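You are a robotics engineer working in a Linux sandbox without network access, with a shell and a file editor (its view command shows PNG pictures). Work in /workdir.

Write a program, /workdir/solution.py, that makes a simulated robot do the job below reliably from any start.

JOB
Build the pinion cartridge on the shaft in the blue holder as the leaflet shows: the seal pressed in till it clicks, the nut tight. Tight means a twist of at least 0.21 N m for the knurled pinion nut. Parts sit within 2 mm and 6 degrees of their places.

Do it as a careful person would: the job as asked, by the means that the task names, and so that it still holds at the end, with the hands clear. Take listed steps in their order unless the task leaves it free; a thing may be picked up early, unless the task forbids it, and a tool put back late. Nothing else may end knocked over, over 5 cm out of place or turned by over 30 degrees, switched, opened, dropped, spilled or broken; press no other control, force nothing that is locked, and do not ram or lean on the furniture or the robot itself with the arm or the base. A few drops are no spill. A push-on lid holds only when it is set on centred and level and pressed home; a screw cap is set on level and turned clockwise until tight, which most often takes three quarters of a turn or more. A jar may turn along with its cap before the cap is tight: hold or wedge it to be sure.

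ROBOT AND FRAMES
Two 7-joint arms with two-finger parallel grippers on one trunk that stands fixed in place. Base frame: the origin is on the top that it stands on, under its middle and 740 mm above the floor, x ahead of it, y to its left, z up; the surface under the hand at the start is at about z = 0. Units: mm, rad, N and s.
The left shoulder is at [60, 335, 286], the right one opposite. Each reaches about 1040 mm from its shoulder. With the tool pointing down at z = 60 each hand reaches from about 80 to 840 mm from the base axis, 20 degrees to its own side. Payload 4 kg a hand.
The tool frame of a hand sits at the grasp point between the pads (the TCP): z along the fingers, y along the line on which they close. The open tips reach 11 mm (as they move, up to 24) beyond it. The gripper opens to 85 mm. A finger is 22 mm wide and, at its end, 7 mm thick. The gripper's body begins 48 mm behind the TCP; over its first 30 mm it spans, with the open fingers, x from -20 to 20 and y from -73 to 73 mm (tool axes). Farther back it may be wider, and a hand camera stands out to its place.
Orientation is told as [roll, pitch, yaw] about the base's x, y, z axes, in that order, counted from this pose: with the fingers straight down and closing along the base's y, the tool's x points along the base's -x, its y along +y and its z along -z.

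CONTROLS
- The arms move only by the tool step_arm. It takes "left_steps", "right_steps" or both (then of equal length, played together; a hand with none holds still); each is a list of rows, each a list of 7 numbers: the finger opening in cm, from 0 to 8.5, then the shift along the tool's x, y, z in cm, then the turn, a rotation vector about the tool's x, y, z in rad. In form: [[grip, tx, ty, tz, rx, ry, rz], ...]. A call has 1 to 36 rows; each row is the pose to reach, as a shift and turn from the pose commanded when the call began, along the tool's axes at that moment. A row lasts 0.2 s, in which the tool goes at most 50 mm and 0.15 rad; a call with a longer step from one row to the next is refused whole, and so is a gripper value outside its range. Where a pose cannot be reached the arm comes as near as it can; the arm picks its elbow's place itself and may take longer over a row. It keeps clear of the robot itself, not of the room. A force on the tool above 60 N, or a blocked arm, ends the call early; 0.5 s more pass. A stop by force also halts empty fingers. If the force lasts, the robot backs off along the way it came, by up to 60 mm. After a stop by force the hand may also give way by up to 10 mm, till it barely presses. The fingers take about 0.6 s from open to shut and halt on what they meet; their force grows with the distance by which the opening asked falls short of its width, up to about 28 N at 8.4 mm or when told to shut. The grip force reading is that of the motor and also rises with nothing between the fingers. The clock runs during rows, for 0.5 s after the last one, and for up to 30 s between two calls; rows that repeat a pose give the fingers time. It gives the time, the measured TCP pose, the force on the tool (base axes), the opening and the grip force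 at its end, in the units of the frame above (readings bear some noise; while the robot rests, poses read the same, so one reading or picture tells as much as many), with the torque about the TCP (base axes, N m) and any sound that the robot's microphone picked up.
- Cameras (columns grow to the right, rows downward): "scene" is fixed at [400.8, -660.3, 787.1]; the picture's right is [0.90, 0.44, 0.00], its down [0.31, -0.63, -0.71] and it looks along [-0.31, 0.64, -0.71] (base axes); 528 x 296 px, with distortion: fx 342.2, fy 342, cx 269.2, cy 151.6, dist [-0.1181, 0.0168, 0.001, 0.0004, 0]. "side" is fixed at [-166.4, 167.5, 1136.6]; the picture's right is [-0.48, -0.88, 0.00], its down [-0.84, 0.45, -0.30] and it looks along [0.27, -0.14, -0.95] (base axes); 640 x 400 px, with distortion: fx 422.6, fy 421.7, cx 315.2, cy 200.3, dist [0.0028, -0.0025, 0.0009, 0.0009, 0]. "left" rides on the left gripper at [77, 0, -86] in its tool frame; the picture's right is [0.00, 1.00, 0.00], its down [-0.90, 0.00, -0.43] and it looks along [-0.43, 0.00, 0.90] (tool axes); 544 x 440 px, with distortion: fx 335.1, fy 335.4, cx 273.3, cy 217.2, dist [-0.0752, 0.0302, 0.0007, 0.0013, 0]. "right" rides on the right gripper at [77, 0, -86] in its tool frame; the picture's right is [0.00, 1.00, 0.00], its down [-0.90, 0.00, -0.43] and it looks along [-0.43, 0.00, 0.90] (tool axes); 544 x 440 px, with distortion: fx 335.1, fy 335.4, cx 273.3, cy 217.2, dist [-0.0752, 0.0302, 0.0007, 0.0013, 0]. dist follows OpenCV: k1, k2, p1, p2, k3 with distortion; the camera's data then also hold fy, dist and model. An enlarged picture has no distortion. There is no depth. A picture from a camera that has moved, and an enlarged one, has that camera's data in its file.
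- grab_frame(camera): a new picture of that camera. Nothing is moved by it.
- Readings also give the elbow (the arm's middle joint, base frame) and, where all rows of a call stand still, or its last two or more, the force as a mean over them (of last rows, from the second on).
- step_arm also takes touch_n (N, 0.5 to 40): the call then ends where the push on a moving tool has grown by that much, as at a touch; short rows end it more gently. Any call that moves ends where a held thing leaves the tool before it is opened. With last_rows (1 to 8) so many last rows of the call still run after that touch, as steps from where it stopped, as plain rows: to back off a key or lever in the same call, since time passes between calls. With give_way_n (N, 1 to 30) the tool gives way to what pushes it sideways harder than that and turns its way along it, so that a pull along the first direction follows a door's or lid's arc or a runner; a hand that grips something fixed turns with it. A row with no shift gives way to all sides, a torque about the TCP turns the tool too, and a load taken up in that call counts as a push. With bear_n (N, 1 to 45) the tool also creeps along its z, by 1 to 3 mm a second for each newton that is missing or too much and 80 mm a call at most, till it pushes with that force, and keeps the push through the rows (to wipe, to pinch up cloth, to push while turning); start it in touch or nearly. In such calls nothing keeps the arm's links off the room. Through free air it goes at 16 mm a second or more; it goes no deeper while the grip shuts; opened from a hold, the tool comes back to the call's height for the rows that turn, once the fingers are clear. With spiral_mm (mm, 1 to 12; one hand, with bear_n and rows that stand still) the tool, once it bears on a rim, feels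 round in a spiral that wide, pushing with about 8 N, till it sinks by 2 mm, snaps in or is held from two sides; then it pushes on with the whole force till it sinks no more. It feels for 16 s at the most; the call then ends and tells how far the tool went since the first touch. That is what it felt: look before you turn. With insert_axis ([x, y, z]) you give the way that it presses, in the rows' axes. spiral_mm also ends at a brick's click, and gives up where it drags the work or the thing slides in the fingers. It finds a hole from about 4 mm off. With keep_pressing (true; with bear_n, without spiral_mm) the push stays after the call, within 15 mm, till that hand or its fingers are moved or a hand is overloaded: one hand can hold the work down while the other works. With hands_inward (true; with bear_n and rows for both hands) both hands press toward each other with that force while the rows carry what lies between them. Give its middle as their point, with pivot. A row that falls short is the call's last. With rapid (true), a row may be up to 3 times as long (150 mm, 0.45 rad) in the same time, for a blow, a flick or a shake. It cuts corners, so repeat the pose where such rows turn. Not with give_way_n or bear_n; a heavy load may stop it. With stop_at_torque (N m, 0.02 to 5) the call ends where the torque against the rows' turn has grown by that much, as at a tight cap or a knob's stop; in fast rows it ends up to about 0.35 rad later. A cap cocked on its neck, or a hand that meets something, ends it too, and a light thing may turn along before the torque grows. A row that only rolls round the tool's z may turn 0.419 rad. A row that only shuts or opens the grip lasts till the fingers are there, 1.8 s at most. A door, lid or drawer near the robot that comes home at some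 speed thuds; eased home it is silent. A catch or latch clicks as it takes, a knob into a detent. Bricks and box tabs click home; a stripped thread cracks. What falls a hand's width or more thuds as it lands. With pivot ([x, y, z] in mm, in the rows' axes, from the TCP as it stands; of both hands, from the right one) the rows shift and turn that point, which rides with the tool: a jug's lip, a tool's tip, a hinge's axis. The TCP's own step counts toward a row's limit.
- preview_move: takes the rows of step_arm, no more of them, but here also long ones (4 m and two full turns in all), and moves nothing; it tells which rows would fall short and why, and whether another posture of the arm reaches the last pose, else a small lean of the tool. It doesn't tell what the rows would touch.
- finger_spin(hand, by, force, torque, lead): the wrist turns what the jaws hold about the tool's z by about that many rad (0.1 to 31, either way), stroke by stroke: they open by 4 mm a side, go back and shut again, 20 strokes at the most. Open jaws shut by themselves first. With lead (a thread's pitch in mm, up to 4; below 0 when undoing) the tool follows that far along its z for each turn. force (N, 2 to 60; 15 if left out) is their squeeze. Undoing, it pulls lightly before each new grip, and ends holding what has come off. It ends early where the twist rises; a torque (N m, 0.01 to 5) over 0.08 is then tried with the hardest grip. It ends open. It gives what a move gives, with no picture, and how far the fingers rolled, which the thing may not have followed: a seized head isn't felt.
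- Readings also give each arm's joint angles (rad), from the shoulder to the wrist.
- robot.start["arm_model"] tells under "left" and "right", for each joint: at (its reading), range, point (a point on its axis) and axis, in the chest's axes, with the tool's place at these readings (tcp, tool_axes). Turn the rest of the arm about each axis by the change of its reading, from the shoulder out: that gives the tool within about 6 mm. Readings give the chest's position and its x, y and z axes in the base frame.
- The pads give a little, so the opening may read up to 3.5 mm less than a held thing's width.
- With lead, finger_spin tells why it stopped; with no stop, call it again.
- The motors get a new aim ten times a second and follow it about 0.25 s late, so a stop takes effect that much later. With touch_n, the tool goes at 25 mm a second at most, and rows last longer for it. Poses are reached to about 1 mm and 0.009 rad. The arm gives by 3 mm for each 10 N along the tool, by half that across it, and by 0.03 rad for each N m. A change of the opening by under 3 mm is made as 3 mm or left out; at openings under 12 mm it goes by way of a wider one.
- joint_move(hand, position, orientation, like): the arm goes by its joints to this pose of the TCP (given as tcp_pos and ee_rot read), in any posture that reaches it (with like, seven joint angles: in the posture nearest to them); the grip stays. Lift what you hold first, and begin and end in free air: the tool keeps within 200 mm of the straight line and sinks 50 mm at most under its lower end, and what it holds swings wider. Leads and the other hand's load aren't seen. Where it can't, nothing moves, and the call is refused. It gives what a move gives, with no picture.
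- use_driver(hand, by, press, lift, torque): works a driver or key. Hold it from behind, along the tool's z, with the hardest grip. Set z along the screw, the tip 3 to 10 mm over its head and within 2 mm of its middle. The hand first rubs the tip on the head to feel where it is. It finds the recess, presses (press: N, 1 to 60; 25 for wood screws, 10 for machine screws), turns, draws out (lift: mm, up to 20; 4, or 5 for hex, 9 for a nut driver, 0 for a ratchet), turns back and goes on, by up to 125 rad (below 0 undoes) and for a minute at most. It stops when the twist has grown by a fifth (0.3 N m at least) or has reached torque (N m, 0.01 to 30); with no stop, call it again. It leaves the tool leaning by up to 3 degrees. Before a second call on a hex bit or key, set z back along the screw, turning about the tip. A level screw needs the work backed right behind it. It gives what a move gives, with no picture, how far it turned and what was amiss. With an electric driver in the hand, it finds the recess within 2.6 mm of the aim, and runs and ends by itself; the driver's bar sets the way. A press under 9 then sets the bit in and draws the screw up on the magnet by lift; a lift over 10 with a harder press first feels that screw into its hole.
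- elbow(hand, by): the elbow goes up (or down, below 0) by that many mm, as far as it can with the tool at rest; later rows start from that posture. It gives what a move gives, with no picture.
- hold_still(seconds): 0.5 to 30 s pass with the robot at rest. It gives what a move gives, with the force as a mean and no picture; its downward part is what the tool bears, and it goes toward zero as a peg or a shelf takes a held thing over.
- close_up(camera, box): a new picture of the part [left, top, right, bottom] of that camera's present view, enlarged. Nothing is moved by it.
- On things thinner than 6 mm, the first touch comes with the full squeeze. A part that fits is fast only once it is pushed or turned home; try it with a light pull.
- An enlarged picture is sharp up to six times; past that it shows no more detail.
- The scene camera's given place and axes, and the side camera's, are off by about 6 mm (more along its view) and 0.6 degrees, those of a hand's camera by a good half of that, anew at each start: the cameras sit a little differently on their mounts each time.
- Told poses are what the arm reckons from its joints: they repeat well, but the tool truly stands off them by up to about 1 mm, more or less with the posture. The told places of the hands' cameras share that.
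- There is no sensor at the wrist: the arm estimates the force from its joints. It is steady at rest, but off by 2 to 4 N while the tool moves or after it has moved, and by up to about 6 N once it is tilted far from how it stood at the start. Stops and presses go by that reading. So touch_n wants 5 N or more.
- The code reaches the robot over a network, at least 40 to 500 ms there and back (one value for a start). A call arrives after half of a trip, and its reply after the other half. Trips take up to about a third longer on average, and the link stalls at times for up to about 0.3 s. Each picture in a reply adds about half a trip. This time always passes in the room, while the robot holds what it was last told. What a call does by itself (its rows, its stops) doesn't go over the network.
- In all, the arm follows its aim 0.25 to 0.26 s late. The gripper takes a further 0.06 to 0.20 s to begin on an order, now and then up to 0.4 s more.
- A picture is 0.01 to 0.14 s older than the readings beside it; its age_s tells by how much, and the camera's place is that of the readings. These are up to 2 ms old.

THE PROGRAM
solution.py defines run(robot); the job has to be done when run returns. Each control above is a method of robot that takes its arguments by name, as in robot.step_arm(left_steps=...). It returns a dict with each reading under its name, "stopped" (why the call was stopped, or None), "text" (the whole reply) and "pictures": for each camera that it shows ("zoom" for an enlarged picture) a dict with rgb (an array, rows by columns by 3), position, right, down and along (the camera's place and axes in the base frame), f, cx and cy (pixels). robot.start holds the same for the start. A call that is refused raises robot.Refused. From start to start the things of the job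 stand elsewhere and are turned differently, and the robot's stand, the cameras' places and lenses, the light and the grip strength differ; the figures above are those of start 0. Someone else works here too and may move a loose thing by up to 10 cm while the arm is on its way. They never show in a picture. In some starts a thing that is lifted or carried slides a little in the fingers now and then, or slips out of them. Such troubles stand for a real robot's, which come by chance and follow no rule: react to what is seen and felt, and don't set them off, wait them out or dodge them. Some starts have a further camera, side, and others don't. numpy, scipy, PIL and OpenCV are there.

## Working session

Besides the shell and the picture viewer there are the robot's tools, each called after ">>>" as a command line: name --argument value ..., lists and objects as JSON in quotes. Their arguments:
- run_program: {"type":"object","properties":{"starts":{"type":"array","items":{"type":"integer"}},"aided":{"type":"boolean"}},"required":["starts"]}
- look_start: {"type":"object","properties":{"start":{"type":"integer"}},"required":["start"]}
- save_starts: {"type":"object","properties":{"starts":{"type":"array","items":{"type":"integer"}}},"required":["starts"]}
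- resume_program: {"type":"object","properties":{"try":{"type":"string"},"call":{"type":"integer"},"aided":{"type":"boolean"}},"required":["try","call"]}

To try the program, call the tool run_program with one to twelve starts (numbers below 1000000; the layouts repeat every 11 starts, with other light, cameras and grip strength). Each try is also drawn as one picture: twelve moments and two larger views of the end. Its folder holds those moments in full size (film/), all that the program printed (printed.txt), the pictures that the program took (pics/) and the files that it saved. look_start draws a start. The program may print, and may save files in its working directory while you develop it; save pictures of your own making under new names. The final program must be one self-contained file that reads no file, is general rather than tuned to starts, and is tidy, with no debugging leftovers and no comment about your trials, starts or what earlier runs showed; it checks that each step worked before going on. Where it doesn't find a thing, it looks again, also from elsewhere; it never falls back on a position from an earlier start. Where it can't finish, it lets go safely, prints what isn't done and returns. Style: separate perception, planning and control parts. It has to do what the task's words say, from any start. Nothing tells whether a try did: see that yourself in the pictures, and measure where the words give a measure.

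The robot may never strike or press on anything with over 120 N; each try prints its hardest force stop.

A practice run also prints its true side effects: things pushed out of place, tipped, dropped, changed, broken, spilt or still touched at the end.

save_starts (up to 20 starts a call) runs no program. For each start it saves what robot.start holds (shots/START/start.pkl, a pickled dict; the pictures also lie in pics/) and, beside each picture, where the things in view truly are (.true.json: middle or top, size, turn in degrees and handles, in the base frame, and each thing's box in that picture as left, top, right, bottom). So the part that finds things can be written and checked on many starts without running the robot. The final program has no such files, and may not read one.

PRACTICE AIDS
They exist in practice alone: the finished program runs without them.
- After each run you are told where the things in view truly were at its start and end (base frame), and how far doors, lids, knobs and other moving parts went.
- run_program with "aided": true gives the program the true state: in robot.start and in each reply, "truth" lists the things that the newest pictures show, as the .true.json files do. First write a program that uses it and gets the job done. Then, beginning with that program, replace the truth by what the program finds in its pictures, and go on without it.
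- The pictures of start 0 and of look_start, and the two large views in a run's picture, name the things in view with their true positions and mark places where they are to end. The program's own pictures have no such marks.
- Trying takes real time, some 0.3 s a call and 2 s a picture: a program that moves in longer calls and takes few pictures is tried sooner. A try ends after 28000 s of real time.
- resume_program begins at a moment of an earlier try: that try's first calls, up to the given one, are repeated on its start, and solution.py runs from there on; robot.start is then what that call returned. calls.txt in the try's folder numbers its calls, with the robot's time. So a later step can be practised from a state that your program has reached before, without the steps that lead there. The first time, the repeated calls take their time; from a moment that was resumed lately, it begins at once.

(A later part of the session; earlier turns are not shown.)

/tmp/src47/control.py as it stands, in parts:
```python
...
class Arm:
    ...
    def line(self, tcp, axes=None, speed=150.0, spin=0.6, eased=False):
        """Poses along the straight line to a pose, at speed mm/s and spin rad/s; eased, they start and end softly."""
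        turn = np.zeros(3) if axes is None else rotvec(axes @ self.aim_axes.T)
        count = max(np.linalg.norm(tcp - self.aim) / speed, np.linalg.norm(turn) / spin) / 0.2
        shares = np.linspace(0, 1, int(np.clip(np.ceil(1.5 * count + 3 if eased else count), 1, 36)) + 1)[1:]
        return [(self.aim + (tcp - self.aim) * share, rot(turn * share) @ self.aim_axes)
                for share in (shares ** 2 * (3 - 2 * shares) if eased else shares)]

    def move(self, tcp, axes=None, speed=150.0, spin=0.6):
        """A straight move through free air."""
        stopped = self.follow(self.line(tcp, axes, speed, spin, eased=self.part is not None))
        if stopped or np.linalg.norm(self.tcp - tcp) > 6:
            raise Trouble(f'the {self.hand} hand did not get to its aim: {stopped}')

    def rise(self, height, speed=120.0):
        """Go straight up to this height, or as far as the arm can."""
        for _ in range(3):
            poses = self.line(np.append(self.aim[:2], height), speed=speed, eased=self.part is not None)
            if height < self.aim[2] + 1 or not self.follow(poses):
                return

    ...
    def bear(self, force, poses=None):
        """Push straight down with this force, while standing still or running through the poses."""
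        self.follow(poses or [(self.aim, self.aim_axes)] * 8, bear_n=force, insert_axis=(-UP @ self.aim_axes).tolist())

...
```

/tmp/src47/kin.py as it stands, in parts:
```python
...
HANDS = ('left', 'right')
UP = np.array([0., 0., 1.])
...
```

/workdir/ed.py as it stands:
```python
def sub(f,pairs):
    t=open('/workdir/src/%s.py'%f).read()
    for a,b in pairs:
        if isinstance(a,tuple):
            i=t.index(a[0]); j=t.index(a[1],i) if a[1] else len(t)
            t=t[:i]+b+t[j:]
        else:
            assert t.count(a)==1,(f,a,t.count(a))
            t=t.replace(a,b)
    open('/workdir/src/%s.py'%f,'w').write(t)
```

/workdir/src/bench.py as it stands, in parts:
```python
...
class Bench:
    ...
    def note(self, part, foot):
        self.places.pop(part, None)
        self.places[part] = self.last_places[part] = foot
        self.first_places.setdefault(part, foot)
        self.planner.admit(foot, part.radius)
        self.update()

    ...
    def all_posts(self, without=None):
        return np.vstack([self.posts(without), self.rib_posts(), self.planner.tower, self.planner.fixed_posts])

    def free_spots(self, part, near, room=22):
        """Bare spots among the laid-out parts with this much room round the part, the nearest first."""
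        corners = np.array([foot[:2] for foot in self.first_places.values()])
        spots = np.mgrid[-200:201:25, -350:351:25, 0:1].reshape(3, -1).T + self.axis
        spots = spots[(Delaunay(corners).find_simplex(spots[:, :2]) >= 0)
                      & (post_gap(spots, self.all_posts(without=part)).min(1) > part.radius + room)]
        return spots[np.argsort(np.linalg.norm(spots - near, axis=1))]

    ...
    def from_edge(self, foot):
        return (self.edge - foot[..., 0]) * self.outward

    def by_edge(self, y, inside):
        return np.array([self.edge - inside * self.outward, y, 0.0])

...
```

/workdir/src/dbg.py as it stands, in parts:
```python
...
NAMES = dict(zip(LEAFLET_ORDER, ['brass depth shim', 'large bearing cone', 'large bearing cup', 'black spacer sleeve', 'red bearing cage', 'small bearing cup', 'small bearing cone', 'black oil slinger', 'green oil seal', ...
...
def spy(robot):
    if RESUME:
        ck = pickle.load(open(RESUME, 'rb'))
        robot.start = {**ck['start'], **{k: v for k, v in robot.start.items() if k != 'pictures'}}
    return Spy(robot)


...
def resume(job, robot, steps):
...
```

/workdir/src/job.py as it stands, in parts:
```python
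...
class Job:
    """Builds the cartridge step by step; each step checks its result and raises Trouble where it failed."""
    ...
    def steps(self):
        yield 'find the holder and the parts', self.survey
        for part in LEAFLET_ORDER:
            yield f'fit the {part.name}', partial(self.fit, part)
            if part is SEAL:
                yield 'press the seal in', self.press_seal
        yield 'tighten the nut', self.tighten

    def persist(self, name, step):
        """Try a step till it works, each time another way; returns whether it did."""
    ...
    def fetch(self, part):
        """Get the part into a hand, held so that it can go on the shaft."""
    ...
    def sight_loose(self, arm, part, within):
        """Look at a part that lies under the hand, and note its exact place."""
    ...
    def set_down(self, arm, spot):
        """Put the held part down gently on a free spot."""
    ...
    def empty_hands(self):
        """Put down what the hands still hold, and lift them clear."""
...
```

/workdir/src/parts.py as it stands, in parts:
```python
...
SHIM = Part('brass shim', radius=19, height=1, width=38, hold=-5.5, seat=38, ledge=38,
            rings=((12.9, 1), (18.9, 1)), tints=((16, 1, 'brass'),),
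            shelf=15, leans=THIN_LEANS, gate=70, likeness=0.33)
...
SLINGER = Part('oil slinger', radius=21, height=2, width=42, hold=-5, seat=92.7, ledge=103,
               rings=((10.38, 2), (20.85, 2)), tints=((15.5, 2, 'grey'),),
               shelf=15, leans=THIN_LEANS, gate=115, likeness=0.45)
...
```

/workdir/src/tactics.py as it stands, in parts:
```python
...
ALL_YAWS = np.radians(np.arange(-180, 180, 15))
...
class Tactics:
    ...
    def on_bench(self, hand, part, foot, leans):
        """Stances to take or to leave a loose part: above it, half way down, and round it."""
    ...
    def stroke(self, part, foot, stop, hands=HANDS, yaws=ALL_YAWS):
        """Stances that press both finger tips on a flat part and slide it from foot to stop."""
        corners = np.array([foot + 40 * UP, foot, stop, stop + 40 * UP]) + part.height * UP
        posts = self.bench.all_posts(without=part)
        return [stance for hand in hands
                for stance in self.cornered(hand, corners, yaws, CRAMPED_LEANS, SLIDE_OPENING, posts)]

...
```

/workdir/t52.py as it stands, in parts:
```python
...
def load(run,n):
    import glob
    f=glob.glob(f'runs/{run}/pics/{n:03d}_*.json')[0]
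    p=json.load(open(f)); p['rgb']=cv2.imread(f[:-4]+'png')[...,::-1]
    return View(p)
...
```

```bash
cd /workdir && grep -v "^    truth" runs/054_start1003/log.txt | tail -62 | head -24 | cut -c1-420;  grep -v "^    truth" runs/054_start1003/log.txt | grep -n "bear_n" | sed -n 29,34p | cut -c1-520
```

```text
   361 grab_frame {'camera': 'left'} truth oil slinger
   362 step_arm left  t 448.2 [276.2, -21.3, 49.5] [0.142, 0.499, -2.435] F [-1.4, 1.6, 1.2] w 24.1 0.1 
   363 step_arm left  t 449.0 [277.6, -20.9, 48.5] [0.14, 0.499, -2.426] F [-2.7, 0.9, 1.9] w 24.1 0.0 
   364 step_arm left {'touch_n': 6.0} t 450.6 [279.9, -22.8, 41.8] [0.15, 0.499, -2.422] F [0.3, 1.8, 2.8] w 24.1 0.0 
   365 step_arm left {'bear_n': 8, 'insert_axis': [-0.4785477164758271, -0.12252744333510085, 0.8694705910412008]} t 452.1 [281.1, -25.3, 35.7] [0.148, 0.501, -2.412] F [1.4, 1.0, 2.4] w 24.1 0.0 
   366 step_arm left  t 453.0 [279.3, -25.9, 45.4] [0.15, 0.497, -2.412] F [0.2, 2.4, 2.2] w 24.1 0.0 
   367 grab_frame {'camera': 'left'} truth oil slinger
   368 step_arm left  t 453.8 [279.4, -25.8, 45.2] [0.15, 0.499, -2.412] F [0.0, 2.6, 2.1] w 24.1 0.1 
   369 step_arm left  t 454.6 [280.6, -26.1, 44.2] [0.152, 0.499, -2.412] F [-0.7, 2.5, 3.1] w 24.1 0.1 
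   370 step_arm left {'touch_n': 6.0} t 456.1 [284.2, -26.5, 36.8] [0.161, 0.501, -2.4] F [-1.2, 1.5, 3.0] w 24.1 0.2 
   371 step_arm left {'bear_n': 8, 'insert_axis': [-0.48030288130708026, -0.14060425850449812, 0.8657595420776585]} t 458.5 [283.5, -12.5, 27.7] [0.163, 0.498, -2.4] F [-3.1, -1.3, 6.2] w 24.1 0.1 
   372 step_arm left  t 459.4 [284.0, -11.9, 55.5] [0.162, 0.501, -2.402] F [0.0, 2.9, 2.3] w 24.1 0.0 
   373 grab_frame {'camera': 'left'} truth oil slinger
   374 step_arm left  t 460.3 [284.5, -12.2, 55.8] [0.155, 0.487, -2.421] F [-0.3, 1.8, 3.1] w 24.1 0.2 
   375 step_arm left  t 461.1 [286.0, -14.7, 50.6] [0.155, 0.49, -2.421] F [0.2, 0.2, 1.9] w 24.1 0.1 
   376 step_arm left {'touch_n': 6.0} t 462.9 [288.0, -19.4, 42.4] [0.166, 0.492, -2.408] F [0.2, 0.8, 4.1] w 24.1 0.1 
   377 step_arm left {'bear_n': 8, 'insert_axis': [-0.46797677575091534, -0.13643198684176022, 0.8731460647132229]} t 464.8 [265.4, -19.7, 35.5] [0.166, 0.492, -2.408] F [0.6, 0.5, 2.7] w 24.1 0.3 
   378 step_arm left  t 465.8 [265.4, -19.4, 65.4] [0.167, 0.492, -2.408] F [-0.8, 2.2, 2.0] w 24.1 0.0 
   379 grab_frame {'camera': 'left'} truth oil slinger
   380 step_arm left  t 466.8 [267.0, -19.8, 63.9] [0.143, 0.463, -2.457] F [0.3, 2.4, 4.6] w 24.1 0.1 
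   381 step_arm left  t 467.6 [267.8, -20.3, 64.1] [0.145, 0.462, -2.458] F [0.2, 2.8, 4.6] w 24.1 0.0 
   382 step_arm left {'touch_n': 6.0} t 468.7 [270.3, -19.5, 61.6] [0.143, 0.463, -2.45] F [-0.3, 2.9, 4.1] w 24.1 0.0 
   383 step_arm left {'bear_n': 8, 'insert_axis': [-0.44663426266087897, -0.1275088666111583, 0.8855841712411705]} t 469.9 [272.4, -19.2, 59.9] [0.145, 0.462, -2.449] F [-0.1, 3.9, 3.3] w 24.1 0.0 
   384 step_arm left  t 470.6 [272.5, -19.2, 68.5] [0.145, 0.462, -2.44] F [0.1, 1.8, 2.4] w 24.1 0.0 
247:   257 step_arm left {'bear_n': 8, 'insert_axis': [-0.5003474302699141, -0.00432910557141819, 0.8658138990956687]} t 337.9 [273.6, -48.3, 26.1] [0.012, 0.528, -2.025] F [3.9, -1.0, 7.2] w 24.1 0.0 
253:   263 step_arm left {'bear_n': 8, 'insert_axis': [-0.4951435068815289, -0.024323535136297286, 0.8684706519114705]} t 344.5 [286.9, -46.1, 31.5] [0.028, 0.518, -2.188] F [-2.1, 0.9, 2.6] w 24.1 0.1 
259:   269 step_arm left {'bear_n': 8, 'insert_axis': [-0.49514350688152897, -0.03908331043016819, 0.8679316807438705]} t 351.0 [291.6, -50.7, 27.9] [0.043, 0.522, -2.166] F [1.7, 4.7, 7.4] w 24.1 0.7 
265:   275 step_arm left {'bear_n': 8, 'insert_axis': [-0.49514350688152897, -0.03908331043016819, 0.8679316807438705]} t 359.5 [291.9, -21.2, 26.8] [0.054, 0.519, -2.162] F [-1.3, -2.9, 7.9] w 24.1 0.1 
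271:   281 step_arm left {'bear_n': 8, 'insert_axis': [-0.4951435068815289, -0.055565965866333084, 0.867032485568103]} t 366.8 [270.7, -27.1, 33.9] [0.064, 0.52, -2.251] F [0.2, 2.4, 2.5] w 24.1 0.1 
277:   287 step_arm left {'bear_n': 8, 'insert_axis': [-0.5012130046737978, -0.057069926314802094, 0.8634399501159801]} t 372.3 [282.4, -26.8, 48.9] [0.075, 0.529, -2.319] F [-1.3, -0.1, 4.8] w 24.1 0.0 
```

```bash
cd /workdir && python3 - <<'EOF'
from ed import sub
sub('tactics',[
('''    def stroke(self, part, foot, stop, hands=HANDS, yaws=ALL_YAWS):
        """Stances that press both finger tips on a flat part and slide it from foot to stop."""
        corners = np.array([foot + 40 * UP, foot, stop, stop + 40 * UP]) + part.height * UP
        posts = self.bench.all_posts(without=part)
''','''    def stroke(self, part, foot, stop, hands=HANDS, yaws=None):
        """Stances that press both finger tips on a flat ring, side by side, and slide it from foot to stop."""
        corners = np.array([foot + 40 * UP, foot, stop, stop + 40 * UP]) + part.height * UP
        posts = self.bench.all_posts(without=part)
        yaws = yaws or np.arctan2(*(stop - foot)[1::-1]) + np.radians([0, -15, 15, 180, 165, 195])
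'''),
("not self.stroke(part, spots[b], spots[b]):","not self.stroke(part, spots[b], spots[b], HANDS, list(ALL_YAWS[::2])):")])
sub('job',[
("SLIDE_LAG = 0.15 ","SLIDE_LAG = 0.22 "),
("""            if bench.from_edge(foot) < 2.8:""","""            if bench.from_edge(foot) < 1.7:"""),
("max(bench.from_edge(foot) - 40, 1.4)","max(bench.from_edge(foot) - 45, 0.9)"),
("""        arm.bear(8, arm.line(np.append(stance.points[2][:2], arm.aim[2]), speed=30, eased=True))
        arm.move(stance.points[3], speed=60)
        bench.note(part, stop)
        self.sight_loose(arm, part, 14)
""","""        arm.bear(10, arm.line(np.append(stance.points[2][:2], arm.aim[2]), speed=30, eased=True))
        arm.rise(stance.points[3][2], speed=60)
        bench.note(part, stop)
        self.sight_loose(arm, part, 22)
"""),
("(foot[2] + part.hold - part.bite < 0.5)","(abs(foot[2] + part.hold - part.bite) < 0.5)")])
sub('parts',[("hold=-10, bite=-5","hold=-9.2, bite=-4.2")])
EOF
grep -n "hold=\|bite=" src/parts.py | head -30
OMP_NUM_THREADS=1 OPENBLAS_NUM_THREADS=1 timeout 570 python3 t60.py
```

```text
58:        return replace(self, hold=0.5, bite=0.5, leans=(0, 5, -5, 10))
62:        return replace(self, hold=-9.2, bite=-4.2, leans=(38,))
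74:        return replace(self, radius=np.hypot(radii, along).max(), height=(heights + radii).max(), hold=middle - 8,
75:                       bite=3.7, play=14, leans=(30, 45, 15, -30, -15, 0), turn=75, heading=0.0,
80:        return replace(self, rings=self.underside, width=2 * radius, hold=max(self.height - level - 5, 3),
81:                       bite=2, play=min(14, 85 - 2 * radius), leans=(-47,), turn=112,
92:SHIM = Part('brass shim', radius=19, height=1, width=38, hold=-5.5, seat=38, ledge=38,
96:LARGE_CONE = Part('large bearing cone', radius=25, height=16, width=50, hold=0.2, seat=39, ledge=38,
98:                  bite=0.2, play=8, gate=70, likeness=0.45,
101:LARGE_CUP = Part('large bearing cup', radius=26, height=13, width=52, hold=3.5, seat=42, ledge=38,
104:SLEEVE = Part('spacer sleeve', radius=16.5, height=22, width=33, hold=7.5, seat=55, ledge=55,
107:CAGE = Part('bearing cage', radius=41, height=59, width=59, hold=39.5, seat=44, ledge=52,
111:SMALL_CUP = Part('small bearing cup', radius=23.5, height=12, width=47, hold=5, seat=78, ledge=103,
114:SMALL_CONE = Part('small bearing cone', radius=22.6, height=15.5, width=45, hold=8, seat=77, ledge=103,
118:SLINGER = Part('oil slinger', radius=21, height=2, width=42, hold=-5, seat=92.7, ledge=103,
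121:SEAL = Part('oil seal', radius=28, height=13, width=56, hold=3.5, seat=97, ledge=103,
125:FLANGE = Part('drive flange', radius=28, height=25, width=56, hold=15.5, seat=94, ledge=105,
127:              bite=2.5, leeway=0.4, likeness=0.52,
130:WASHER = Part('washer', radius=15, height=3, width=30, hold=-4.5, seat=119, ledge=119,
132:NUT = Part('nut', radius=16, height=16, width=32, hold=6.5, seat=129.5, ledge=122,
133:           rings=((7.26, 16), (15.1, 16)), tints=((11, 16, 'brass'),), bite=3.5, leeway=0.4,
1 ok10l(1s) ok6l(1s) ok12l(1s) ok10r(6s) ok14l(2s) ok19r(3s)
2 ok12l(16s) ok6l(1s) ok5l(1s) ok8l(1s) ok6l(1s) ok6l(1s)
3 ok11l(1s) ok3r(0s) ok9l(1s) ok6r(1s) ok3l(1s) noedge0/0(0s)
0 noedge0/0(16s) ok26l(5s) noedge0/0(16s) ok25l(4s) noedge0/0(16s) ok25l(5s)
4 ok3l(0s) ok29r(4s) noedge0/0(3s) ok27r(3s) noedge0/0(3s) ok28r(6s)
5 ok3l(0s) ok11l(6s) ok17l(14s) ok11l(6s) ok14l(15s) ok8r(1s)
6 ok5l(1s) ok6l(1s) ok6l(14s) noedge2/2(4s) noedge0/0(13s) ok14l(2s)
7 ok7l(1s) ok7l(1s) ok8l(1s) ok12l(2s) ok14l(13s) ok7l(1s)
9 ok8l(1s) ok4l(4s) ok10l(1s) noedge8/8(5s) ok11l(1s) noedge3/3(1s)
8 ok11l(5s) ok15l(7s) ok10l(5s) ok15l(8s) ok14l(6s) ok10l(7s)
10 ok6l(1s) ok7l(1s) ok8l(1s) ok5l(1s) ok7l(1s) ok5l(1s)
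```

```bash
cd /workdir && cat > src/exp21.py <<'EOF'
from job import *


def run(robot):
    robot = spy(robot)
    job = Job(robot)
    resume(job, robot, list(job.steps()))
    b, T = job.bench, robot.truth
    for part, count in ((SHIM, 3), (SLINGER, 5)):
        lane = None
        job.fetch(part)
        for k in range(count):
            arm = next(a for a in job.arms.values() if a.part)
            near = b.first_places[part] * [1, 1, 0] + (b.axis - b.first_places[part]) * [0.4, 0.4, 0]
            spots = b.free_spots(part, near, 12) if lane is None else [b.by_edge(lane, 30), b.by_edge(lane, 50)]
            spot = next(s for s in spots if job.tactics.on_bench(arm.hand, part, s + 8 * UP, [arm.lean]))
            job.set_down(arm, spot + 8 * UP)
            b.note(part, spot)
            b.dropped.add(part)
            job.empty_hands()
            print(part.name, 'dropped at', spot, 'call', robot.n)
            edge = job.feel_edge

            def feel(p):
                nonlocal lane
                lane = b.places[p][1]
                return edge(p)
            job.feel_edge = feel
            done = job.persist('fetch', partial(job.fetch, part))
            job.feel_edge = edge
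            print(done, T[NAMES[part]]['centre'], T[NAMES[part]]['tilt'], robot.n)
            if not done:
                break
        job.empty_hands()
EOF
python3 build.py dbg /workdir/runs/048_start1003/ck_13.pk exp21
```

```text
(no output)
```

>>> resume_program --try "048_start1003" --call 23 --aided true

```text
start 1003: the program ran to its end; ended at 1235 s after 901 calls; force stops 0; side effects: none; picture: runs/055_start1003/film.png
truly, at the start (base frame, mm): brass depth shim middle [223.0, -292.0, 16.0], turned 81.0 degrees; large bearing cone middle [250.0, -22.0, 8.0], turned 69.0 degrees; large bearing cup middle [138.0, -144.0, 7.0], turned 74.0 degrees; black spacer sleeve middle [52.0, -219.0, 11.0], turned 116.0 degrees; red bearing cage middle [-5.0, -131.0, 30.0], turned 99.0 degrees; small bearing cup middle [113.0, 74.0, 6.0], turned 93.0 degrees; small bearing cone middle [163.0, 234.0, 8.0], turned 112.0 degrees; black oil slinger middle [233.0, -230.0, 16.0], turned 81.0 degrees; splined drive flange middle [-16.0, 129.0, 13.0], turned 100.0 degrees; pinion washer middle [241.0, -173.0, 17.0], turned 81.0 degrees; green oil seal middle [222.0, 143.0, 6.0], turned 98.0 degrees; knurled pinion nut middle [315.0, 121.0, 8.0], turned 66.0 degrees; pinion shaft middle [120.0, -20.0, 70.0], turned 90.0 degrees; shim board middle [233.0, -230.0, 8.0], turned 81.0 degrees
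truly, at the end (base frame, mm): brass depth shim middle [225.0, -291.0, 16.0], turned -14.0 degrees; large bearing cone middle [250.0, -22.0, 8.0], turned 69.0 degrees; large bearing cup middle [138.0, -144.0, 7.0], turned 74.0 degrees; black spacer sleeve middle [52.0, -219.0, 11.0], turned 116.0 degrees; red bearing cage middle [-5.0, -131.0, 30.0], turned 99.0 degrees; small bearing cup middle [113.0, 74.0, 6.0], turned 93.0 degrees; small bearing cone middle [163.0, 234.0, 8.0], turned 112.0 degrees; black oil slinger middle [232.0, -228.0, 16.0], turned 76.0 degrees; splined drive flange middle [-16.0, 129.0, 13.0], turned 100.0 degrees; pinion washer middle [243.0, -174.0, 17.0], turned 83.0 degrees; green oil seal middle [222.0, 143.0, 6.0], turned 98.0 degrees; knurled pinion nut middle [315.0, 121.0, 8.0], turned 66.0 degrees; shim board middle [236.0, -232.0, 8.0], turned 83.0 degrees; pinion shaft middle [120.0, -20.0, 70.0], turned 90.0 degrees
brass shim dropped at [ 170.10204834 -194.96375446    0.        ] call 60
True [225.0, -289.0, 67.0] 0 267
brass shim dropped at [ 329.76585675 -266.84170956    0.        ] call 273
True [225.0, -289.0, 67.0] 0 372
brass shim dropped at [ 329.9180103  -224.54393143    0.        ] call 378
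True [225.0, -289.0, 68.0] 1 455
oil slinger dropped at [194.13416106 -96.85983954   0.        ] call 480
True [233.0, -228.0, 68.0] 1 585
oil slinger dropped at [329.93026843 -93.00726274   0.        ] call 591
True [233.0, -228.0, 68.0] 1 668
oil slinger dropped at [329.93957453 -94.25003627   0.        ] call 674
True [233.0, -228.0, 68.0] 1 751
oil slinger dropped at [330.05630746 -94.37846992   0.        ] call 757
True [233.0, -228.0, 69.0] 1 843
oil slinger dropped at [329.86296479 -95.15794294   0.        ] call 849
True [233.0, -228.0, 67.0] 1 917
```

```bash
cd /workdir && grep -E "SLID|EDGE|TROUBLE|^pick" runs/055_start1003/log.txt | cut -c1-120 | head -70; python3 - <<'EOF'
import pickle,glob
last=None
for f in sorted(glob.glob('/workdir/runs/055_start1003/v*.pkl')):
    p=pickle.load(open(f,'rb'))
    t=[t for t in p['truth'] or [] if t['name']=='shim board']
    if t and (t[0]['centre'],t[0]['yaw'])!=last:
        last=(t[0]['centre'],t[0]['yaw']); print(f[-8:],p['tag'],last)
EOF
```

```text
pick left 0.203 0.524 2.593 [1.07, 1.11, 0.0, 0.85, -0.51, 1.38, 2.02]
SLID left 1.216 [160.02, -224.51, 0.0] [160.02, -225.72, 0.0]
SLID left 1.309 [160.02, -251.31, 0.0] [158.64, -253.1, 0.0]
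SLID left 1.626 [160.02, -278.11, 0.0] [159.52, -279.34, 0.0]
SLID left 1.328 [160.02, -304.91, 0.0] [159.31, -306.98, 0.0]
SLID right -0.732 [186.82, -331.71, 0.0] [186.49, -330.38, 0.0]
SLID right -0.821 [200.22, -345.11, 0.0] [199.72, -344.59, 0.0]
SLID right -0.472 [227.02, -358.51, 0.0] [222.79, -355.88, 0.0]
SLID right -0.321 [267.22, -358.51, 0.0] [267.36, -359.25, 0.0]
SLID left 0.75 [294.02, -345.11, 0.0] [292.69, -345.48, 0.0]
SLID left 0.768 [320.82, -318.31, 0.0] [309.75, -330.57, 0.0]
SLID left 0.749 [334.22, -291.51, 0.0] [334.57, -290.63, 0.0]
SLID left 1.323 [334.22, -264.71, 0.0] [335.47, -266.84, 0.0]
EDGE 359.766 left [357.4, -266.8, 20.7]
SLID left 3.142 [358.87, -266.84, 0.0] [353.94, -268.51, 0.0]
SLID left 3.142 [358.87, -266.84, 0.0] [357.26, -268.15, 0.0]
SLID left 3.142 [358.87, -266.84, 0.0] [358.08, -268.26, 0.0]
pick left 3.142 0.663 0.29 [1.39, 1.01, -0.0, 1.2, 0.82, 0.97, -1.89]
pick left 2.647 0.524 3.145 [1.52, 0.84, -0.0, 1.48, 0.75, 0.68, -1.59]
SLID right 1.571 [329.02, -264.71, 0.0] [329.97, -263.59, 0.0]
SLID right 1.595 [329.02, -224.51, 0.0] [328.28, -224.54, 0.0]
EDGE 359.918 left [357.9, -224.5, 20.4]
SLID left 3.142 [359.02, -224.54, 0.0] [353.85, -226.84, 0.0]
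SLID left 3.142 [359.02, -224.54, 0.0] [357.24, -226.05, 0.0]
SLID left 3.142 [359.02, -224.54, 0.0] [358.18, -225.98, 0.0]
SLID left 3.142 [359.02, -224.54, 0.0] [358.83, -226.3, 0.0]
pick left 3.142 0.663 0.0 [1.38, 0.94, -0.0, 1.39, 0.89, 0.89, -1.99]
pick left 2.647 0.524 3.127 [1.52, 0.84, -0.0, 1.48, 0.75, 0.68, -1.59]
EDGE 360.056 left [357.6, -224.8, 20.9]
SLID left 3.142 [359.16, -225.11, 0.0] [353.84, -225.69, 0.0]
SLID left 3.142 [359.16, -225.11, 0.0] [357.55, -225.72, 0.0]
SLID left 3.142 [359.16, -225.11, 0.0] [358.29, -226.51, 0.0]
SLID left 3.142 [359.16, -225.11, 0.0] [358.99, -226.43, 0.0]
pick left 3.142 0.663 0.0 [1.38, 0.94, -0.0, 1.39, 0.89, 0.89, -1.98]
pick left 2.647 0.524 3.165 [1.52, 0.84, -0.0, 1.48, 0.75, 0.68, -1.59]
pick left 2.821 0.524 1.512 [1.52, 0.78, -0.0, 1.62, 0.8, 0.71, -1.82]
SLID left 3.066 [233.06, -90.51, 0.0] [233.43, -93.92, 0.0]
SLID left 2.965 [273.26, -90.51, 0.0] [274.43, -93.01, -0.0]
EDGE 359.93 left [357.8, -92.7, 20.6]
SLID left 3.142 [319.43, -93.01, 0.0] [312.9, -94.57, 0.0]
SLID left 3.142 [357.9, -93.01, 0.0] [351.53, -94.04, -0.0]
SLID left 3.142 [359.03, -93.01, 0.0] [356.95, -94.02, 0.0]
SLID left 3.142 [359.03, -93.01, 0.0] [358.08, -94.4, 0.0]
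SLID left 3.142 [359.03, -93.01, 0.0] [358.32, -94.25, 0.0]
pick left 3.142 0.663 0.0 [1.32, 0.75, 0.0, 1.89, 1.18, 0.7, -2.33]
pick left 2.647 0.524 1.524 [1.5, 0.74, -0.0, 1.71, 0.89, 0.58, -1.74]
EDGE 359.94 left [358.0, -93.7, 20.3]
SLID left 3.142 [359.04, -94.25, 0.0] [354.21, -94.46, 0.0]
SLID left 3.142 [359.04, -94.25, 0.0] [357.53, -94.91, -0.0]
SLID left 3.142 [359.04, -94.25, 0.0] [357.85, -95.24, 0.0]
SLID left 3.142 [359.04, -94.25, 0.0] [358.58, -95.21, 0.0]
pick left 3.142 0.663 0.0 [1.32, 0.75, 0.0, 1.89, 1.18, 0.7, -2.33]
pick left 2.647 0.524 1.519 [1.5, 0.74, -0.0, 1.71, 0.89, 0.58, -1.74]
EDGE 360.056 left [357.6, -93.8, 20.7]
SLID left 3.142 [359.16, -94.38, 0.0] [354.31, -95.68, 0.0]
SLID left 3.142 [359.16, -94.38, 0.0] [357.73, -95.35, 0.0]
SLID left 3.142 [359.16, -94.38, 0.0] [358.25, -95.73, 0.0]
SLID left 3.142 [359.16, -94.38, 0.0] [358.84, -95.63, 0.0]
pick left 3.142 0.663 0.0 [1.32, 0.75, 0.0, 1.88, 1.18, 0.7, -2.33]
pick left 2.647 0.524 1.562 [1.5, 0.74, -0.0, 1.71, 0.89, 0.58, -1.74]
EDGE 359.863 left [357.7, -95.4, 20.5]
SLID left 3.142 [358.96, -95.16, 0.0] [353.49, -95.66, 0.0]
SLID left 3.142 [358.96, -95.16, 0.0] [357.6, -96.01, 0.0]
SLID left 3.142 [358.96, -95.16, 0.0] [358.04, -96.1, 0.0]
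SLID left 3.142 [358.96, -95.16, 0.0] [358.14, -96.02, 0.0]
SLID left 3.142 [358.96, -95.16, 0.0] [358.71, -95.85, -0.0]
pick left 3.142 0.663 0.0 [1.32, 0.75, 0.0, 1.88, 1.18, 0.7, -2.33]
pick left 2.647 0.524 1.52 [1.5, 0.74, -0.0, 1.71, 0.89, 0.58, -1.74]
EDGE 360.104 left [358.4, -95.6, 20.0]
SLID left 3.142 [359.2, -95.76, 0.0] [353.16, -96.63, 0.0]
v027.pkl calibrate brass shim ([233.0, -230.0, 8.0], 81.0)
v136.pkl sight_loose brass shim ([236.0, -231.0, 8.0], 83.0)
```

```bash
cd /workdir && sed -i 's/((SHIM, 3), (SLINGER, 5))/((SLINGER, 2), (SHIM, 2))/' src/exp21.py && python3 - <<'EOF'
from ed import sub
sub('exp21',[("spots = b.free_spots(part, near, 12) if lane is None else [b.by_edge(lane, 30), b.by_edge(lane, 50)]",
"spots = [np.array([-5., -190, 0]), np.array([-10., -160, 0])] if lane is None else b.free_spots(part, near, 22)")])
EOF
python3 build.py dbg /workdir/runs/048_start1005/ck_13.pk exp21
```

```text
(no output)
```

>>> resume_program --try "048_start1005" --call 26 --aided true

```text
start 1005: the program ran to its end; ended at 502 s after 307 calls; force stops 0; side effects: none; picture: runs/056_start1005/film.png
truly, at the start (base frame, mm): brass depth shim middle [57.0, -105.0, 16.0], turned -88.0 degrees; large bearing cone middle [140.0, -233.0, 8.0], turned -102.0 degrees; large bearing cup middle [246.0, -100.0, 7.0], turned -108.0 degrees; black spacer sleeve middle [271.0, 12.0, 11.0], turned -52.0 degrees; red bearing cage middle [242.0, -213.0, 30.0], turned -89.0 degrees; small bearing cup middle [246.0, -426.0, 6.0], turned -59.0 degrees; small bearing cone middle [140.0, -547.0, 8.0], turned -82.0 degrees; black oil slinger middle [59.0, -167.0, 16.0], turned -88.0 degrees; pinion washer middle [61.0, -225.0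, 17.0], turned -88.0 degrees; green oil seal middle [62.0, -436.0, 6.0], turned -59.0 degrees; knurled pinion nut middle [11.0, -598.0, 8.0], turned -126.0 degrees; pinion leaflet middle [458.0, -408.0, 133.0], turned -77.0 degrees
truly, at the end (base frame, mm): brass depth shim middle [130.0, -79.0, 1.0], turned -79.0 degrees; large bearing cone middle [140.0, -233.0, 8.0], turned -102.0 degrees; large bearing cup middle [246.0, -100.0, 7.0], turned -108.0 degrees; black spacer sleeve middle [271.0, 12.0, 11.0], turned -52.0 degrees; red bearing cage middle [242.0, -213.0, 30.0], turned -89.0 degrees; small bearing cup middle [246.0, -426.0, 6.0], turned -59.0 degrees; small bearing cone middle [140.0, -547.0, 8.0], turned -82.0 degrees; black oil slinger middle [156.0, -155.0, 1.0], turned 12.0 degrees; splined drive flange middle [228.0, -523.0, 13.0], turned -82.0 degrees; pinion washer middle [61.0, -225.0, 17.0], turned -88.0 degrees; green oil seal middle [62.0, -436.0, 6.0], turned -59.0 degrees; knurled pinion nut middle [11.0, -598.0, 8.0], turned -126.0 degrees; shim board middle [59.0, -167.0, 8.0], turned -88.0 degrees; pinion shaft middle [180.0, -330.0, 70.0], turned -90.0 degrees; pinion leaflet middle [458.0, -408.0, 133.0], turned -77.0 degrees; white tray middle [305.0, 285.0, 13.0], turned -90.0 degrees
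oil slinger dropped at [  -5. -190.    0.] call 65
True [60.0, -168.0, 68.0] 1 151
oil slinger dropped at [ 153.970514   -155.23749015    0.        ] call 158
Trying to fetch: no arm can get there.
Trying to fetch: no arm can get there.
Trying to fetch: no arm can get there.
Trying to fetch: no arm can get there.
Trying to fetch: no arm can get there.
Trying to fetch: no arm can get there.
Trying to fetch: no arm can get there.
Trying to fetch: no arm can get there.
False [156.0, -155.0, 1.0] 0 191
brass shim dropped at [  -5. -190.    0.] call 208
True [57.0, -106.0, 67.0] 0 294
brass shim dropped at [128.970514   -80.23749015   0.        ] call 300
Trying to fetch: no arm can get there.
Trying to fetch: no arm can get there.
Trying to fetch: no arm can get there.
Trying to fetch: no arm can get there.
Trying to fetch: no arm can get there.
Trying to fetch: no arm can get there.
Trying to fetch: no arm can get there.
Trying to fetch: no arm can get there.
False [130.0, -79.0, 1.0] 0 333
```

```bash
cd /workdir && python3 build.py && python3 lint.py; wc -l solution.py; cp -r src old/src_057; python3 build.py dbg
```

```text
unused top run
unused function run
1981 lines
1980 solution.py
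```

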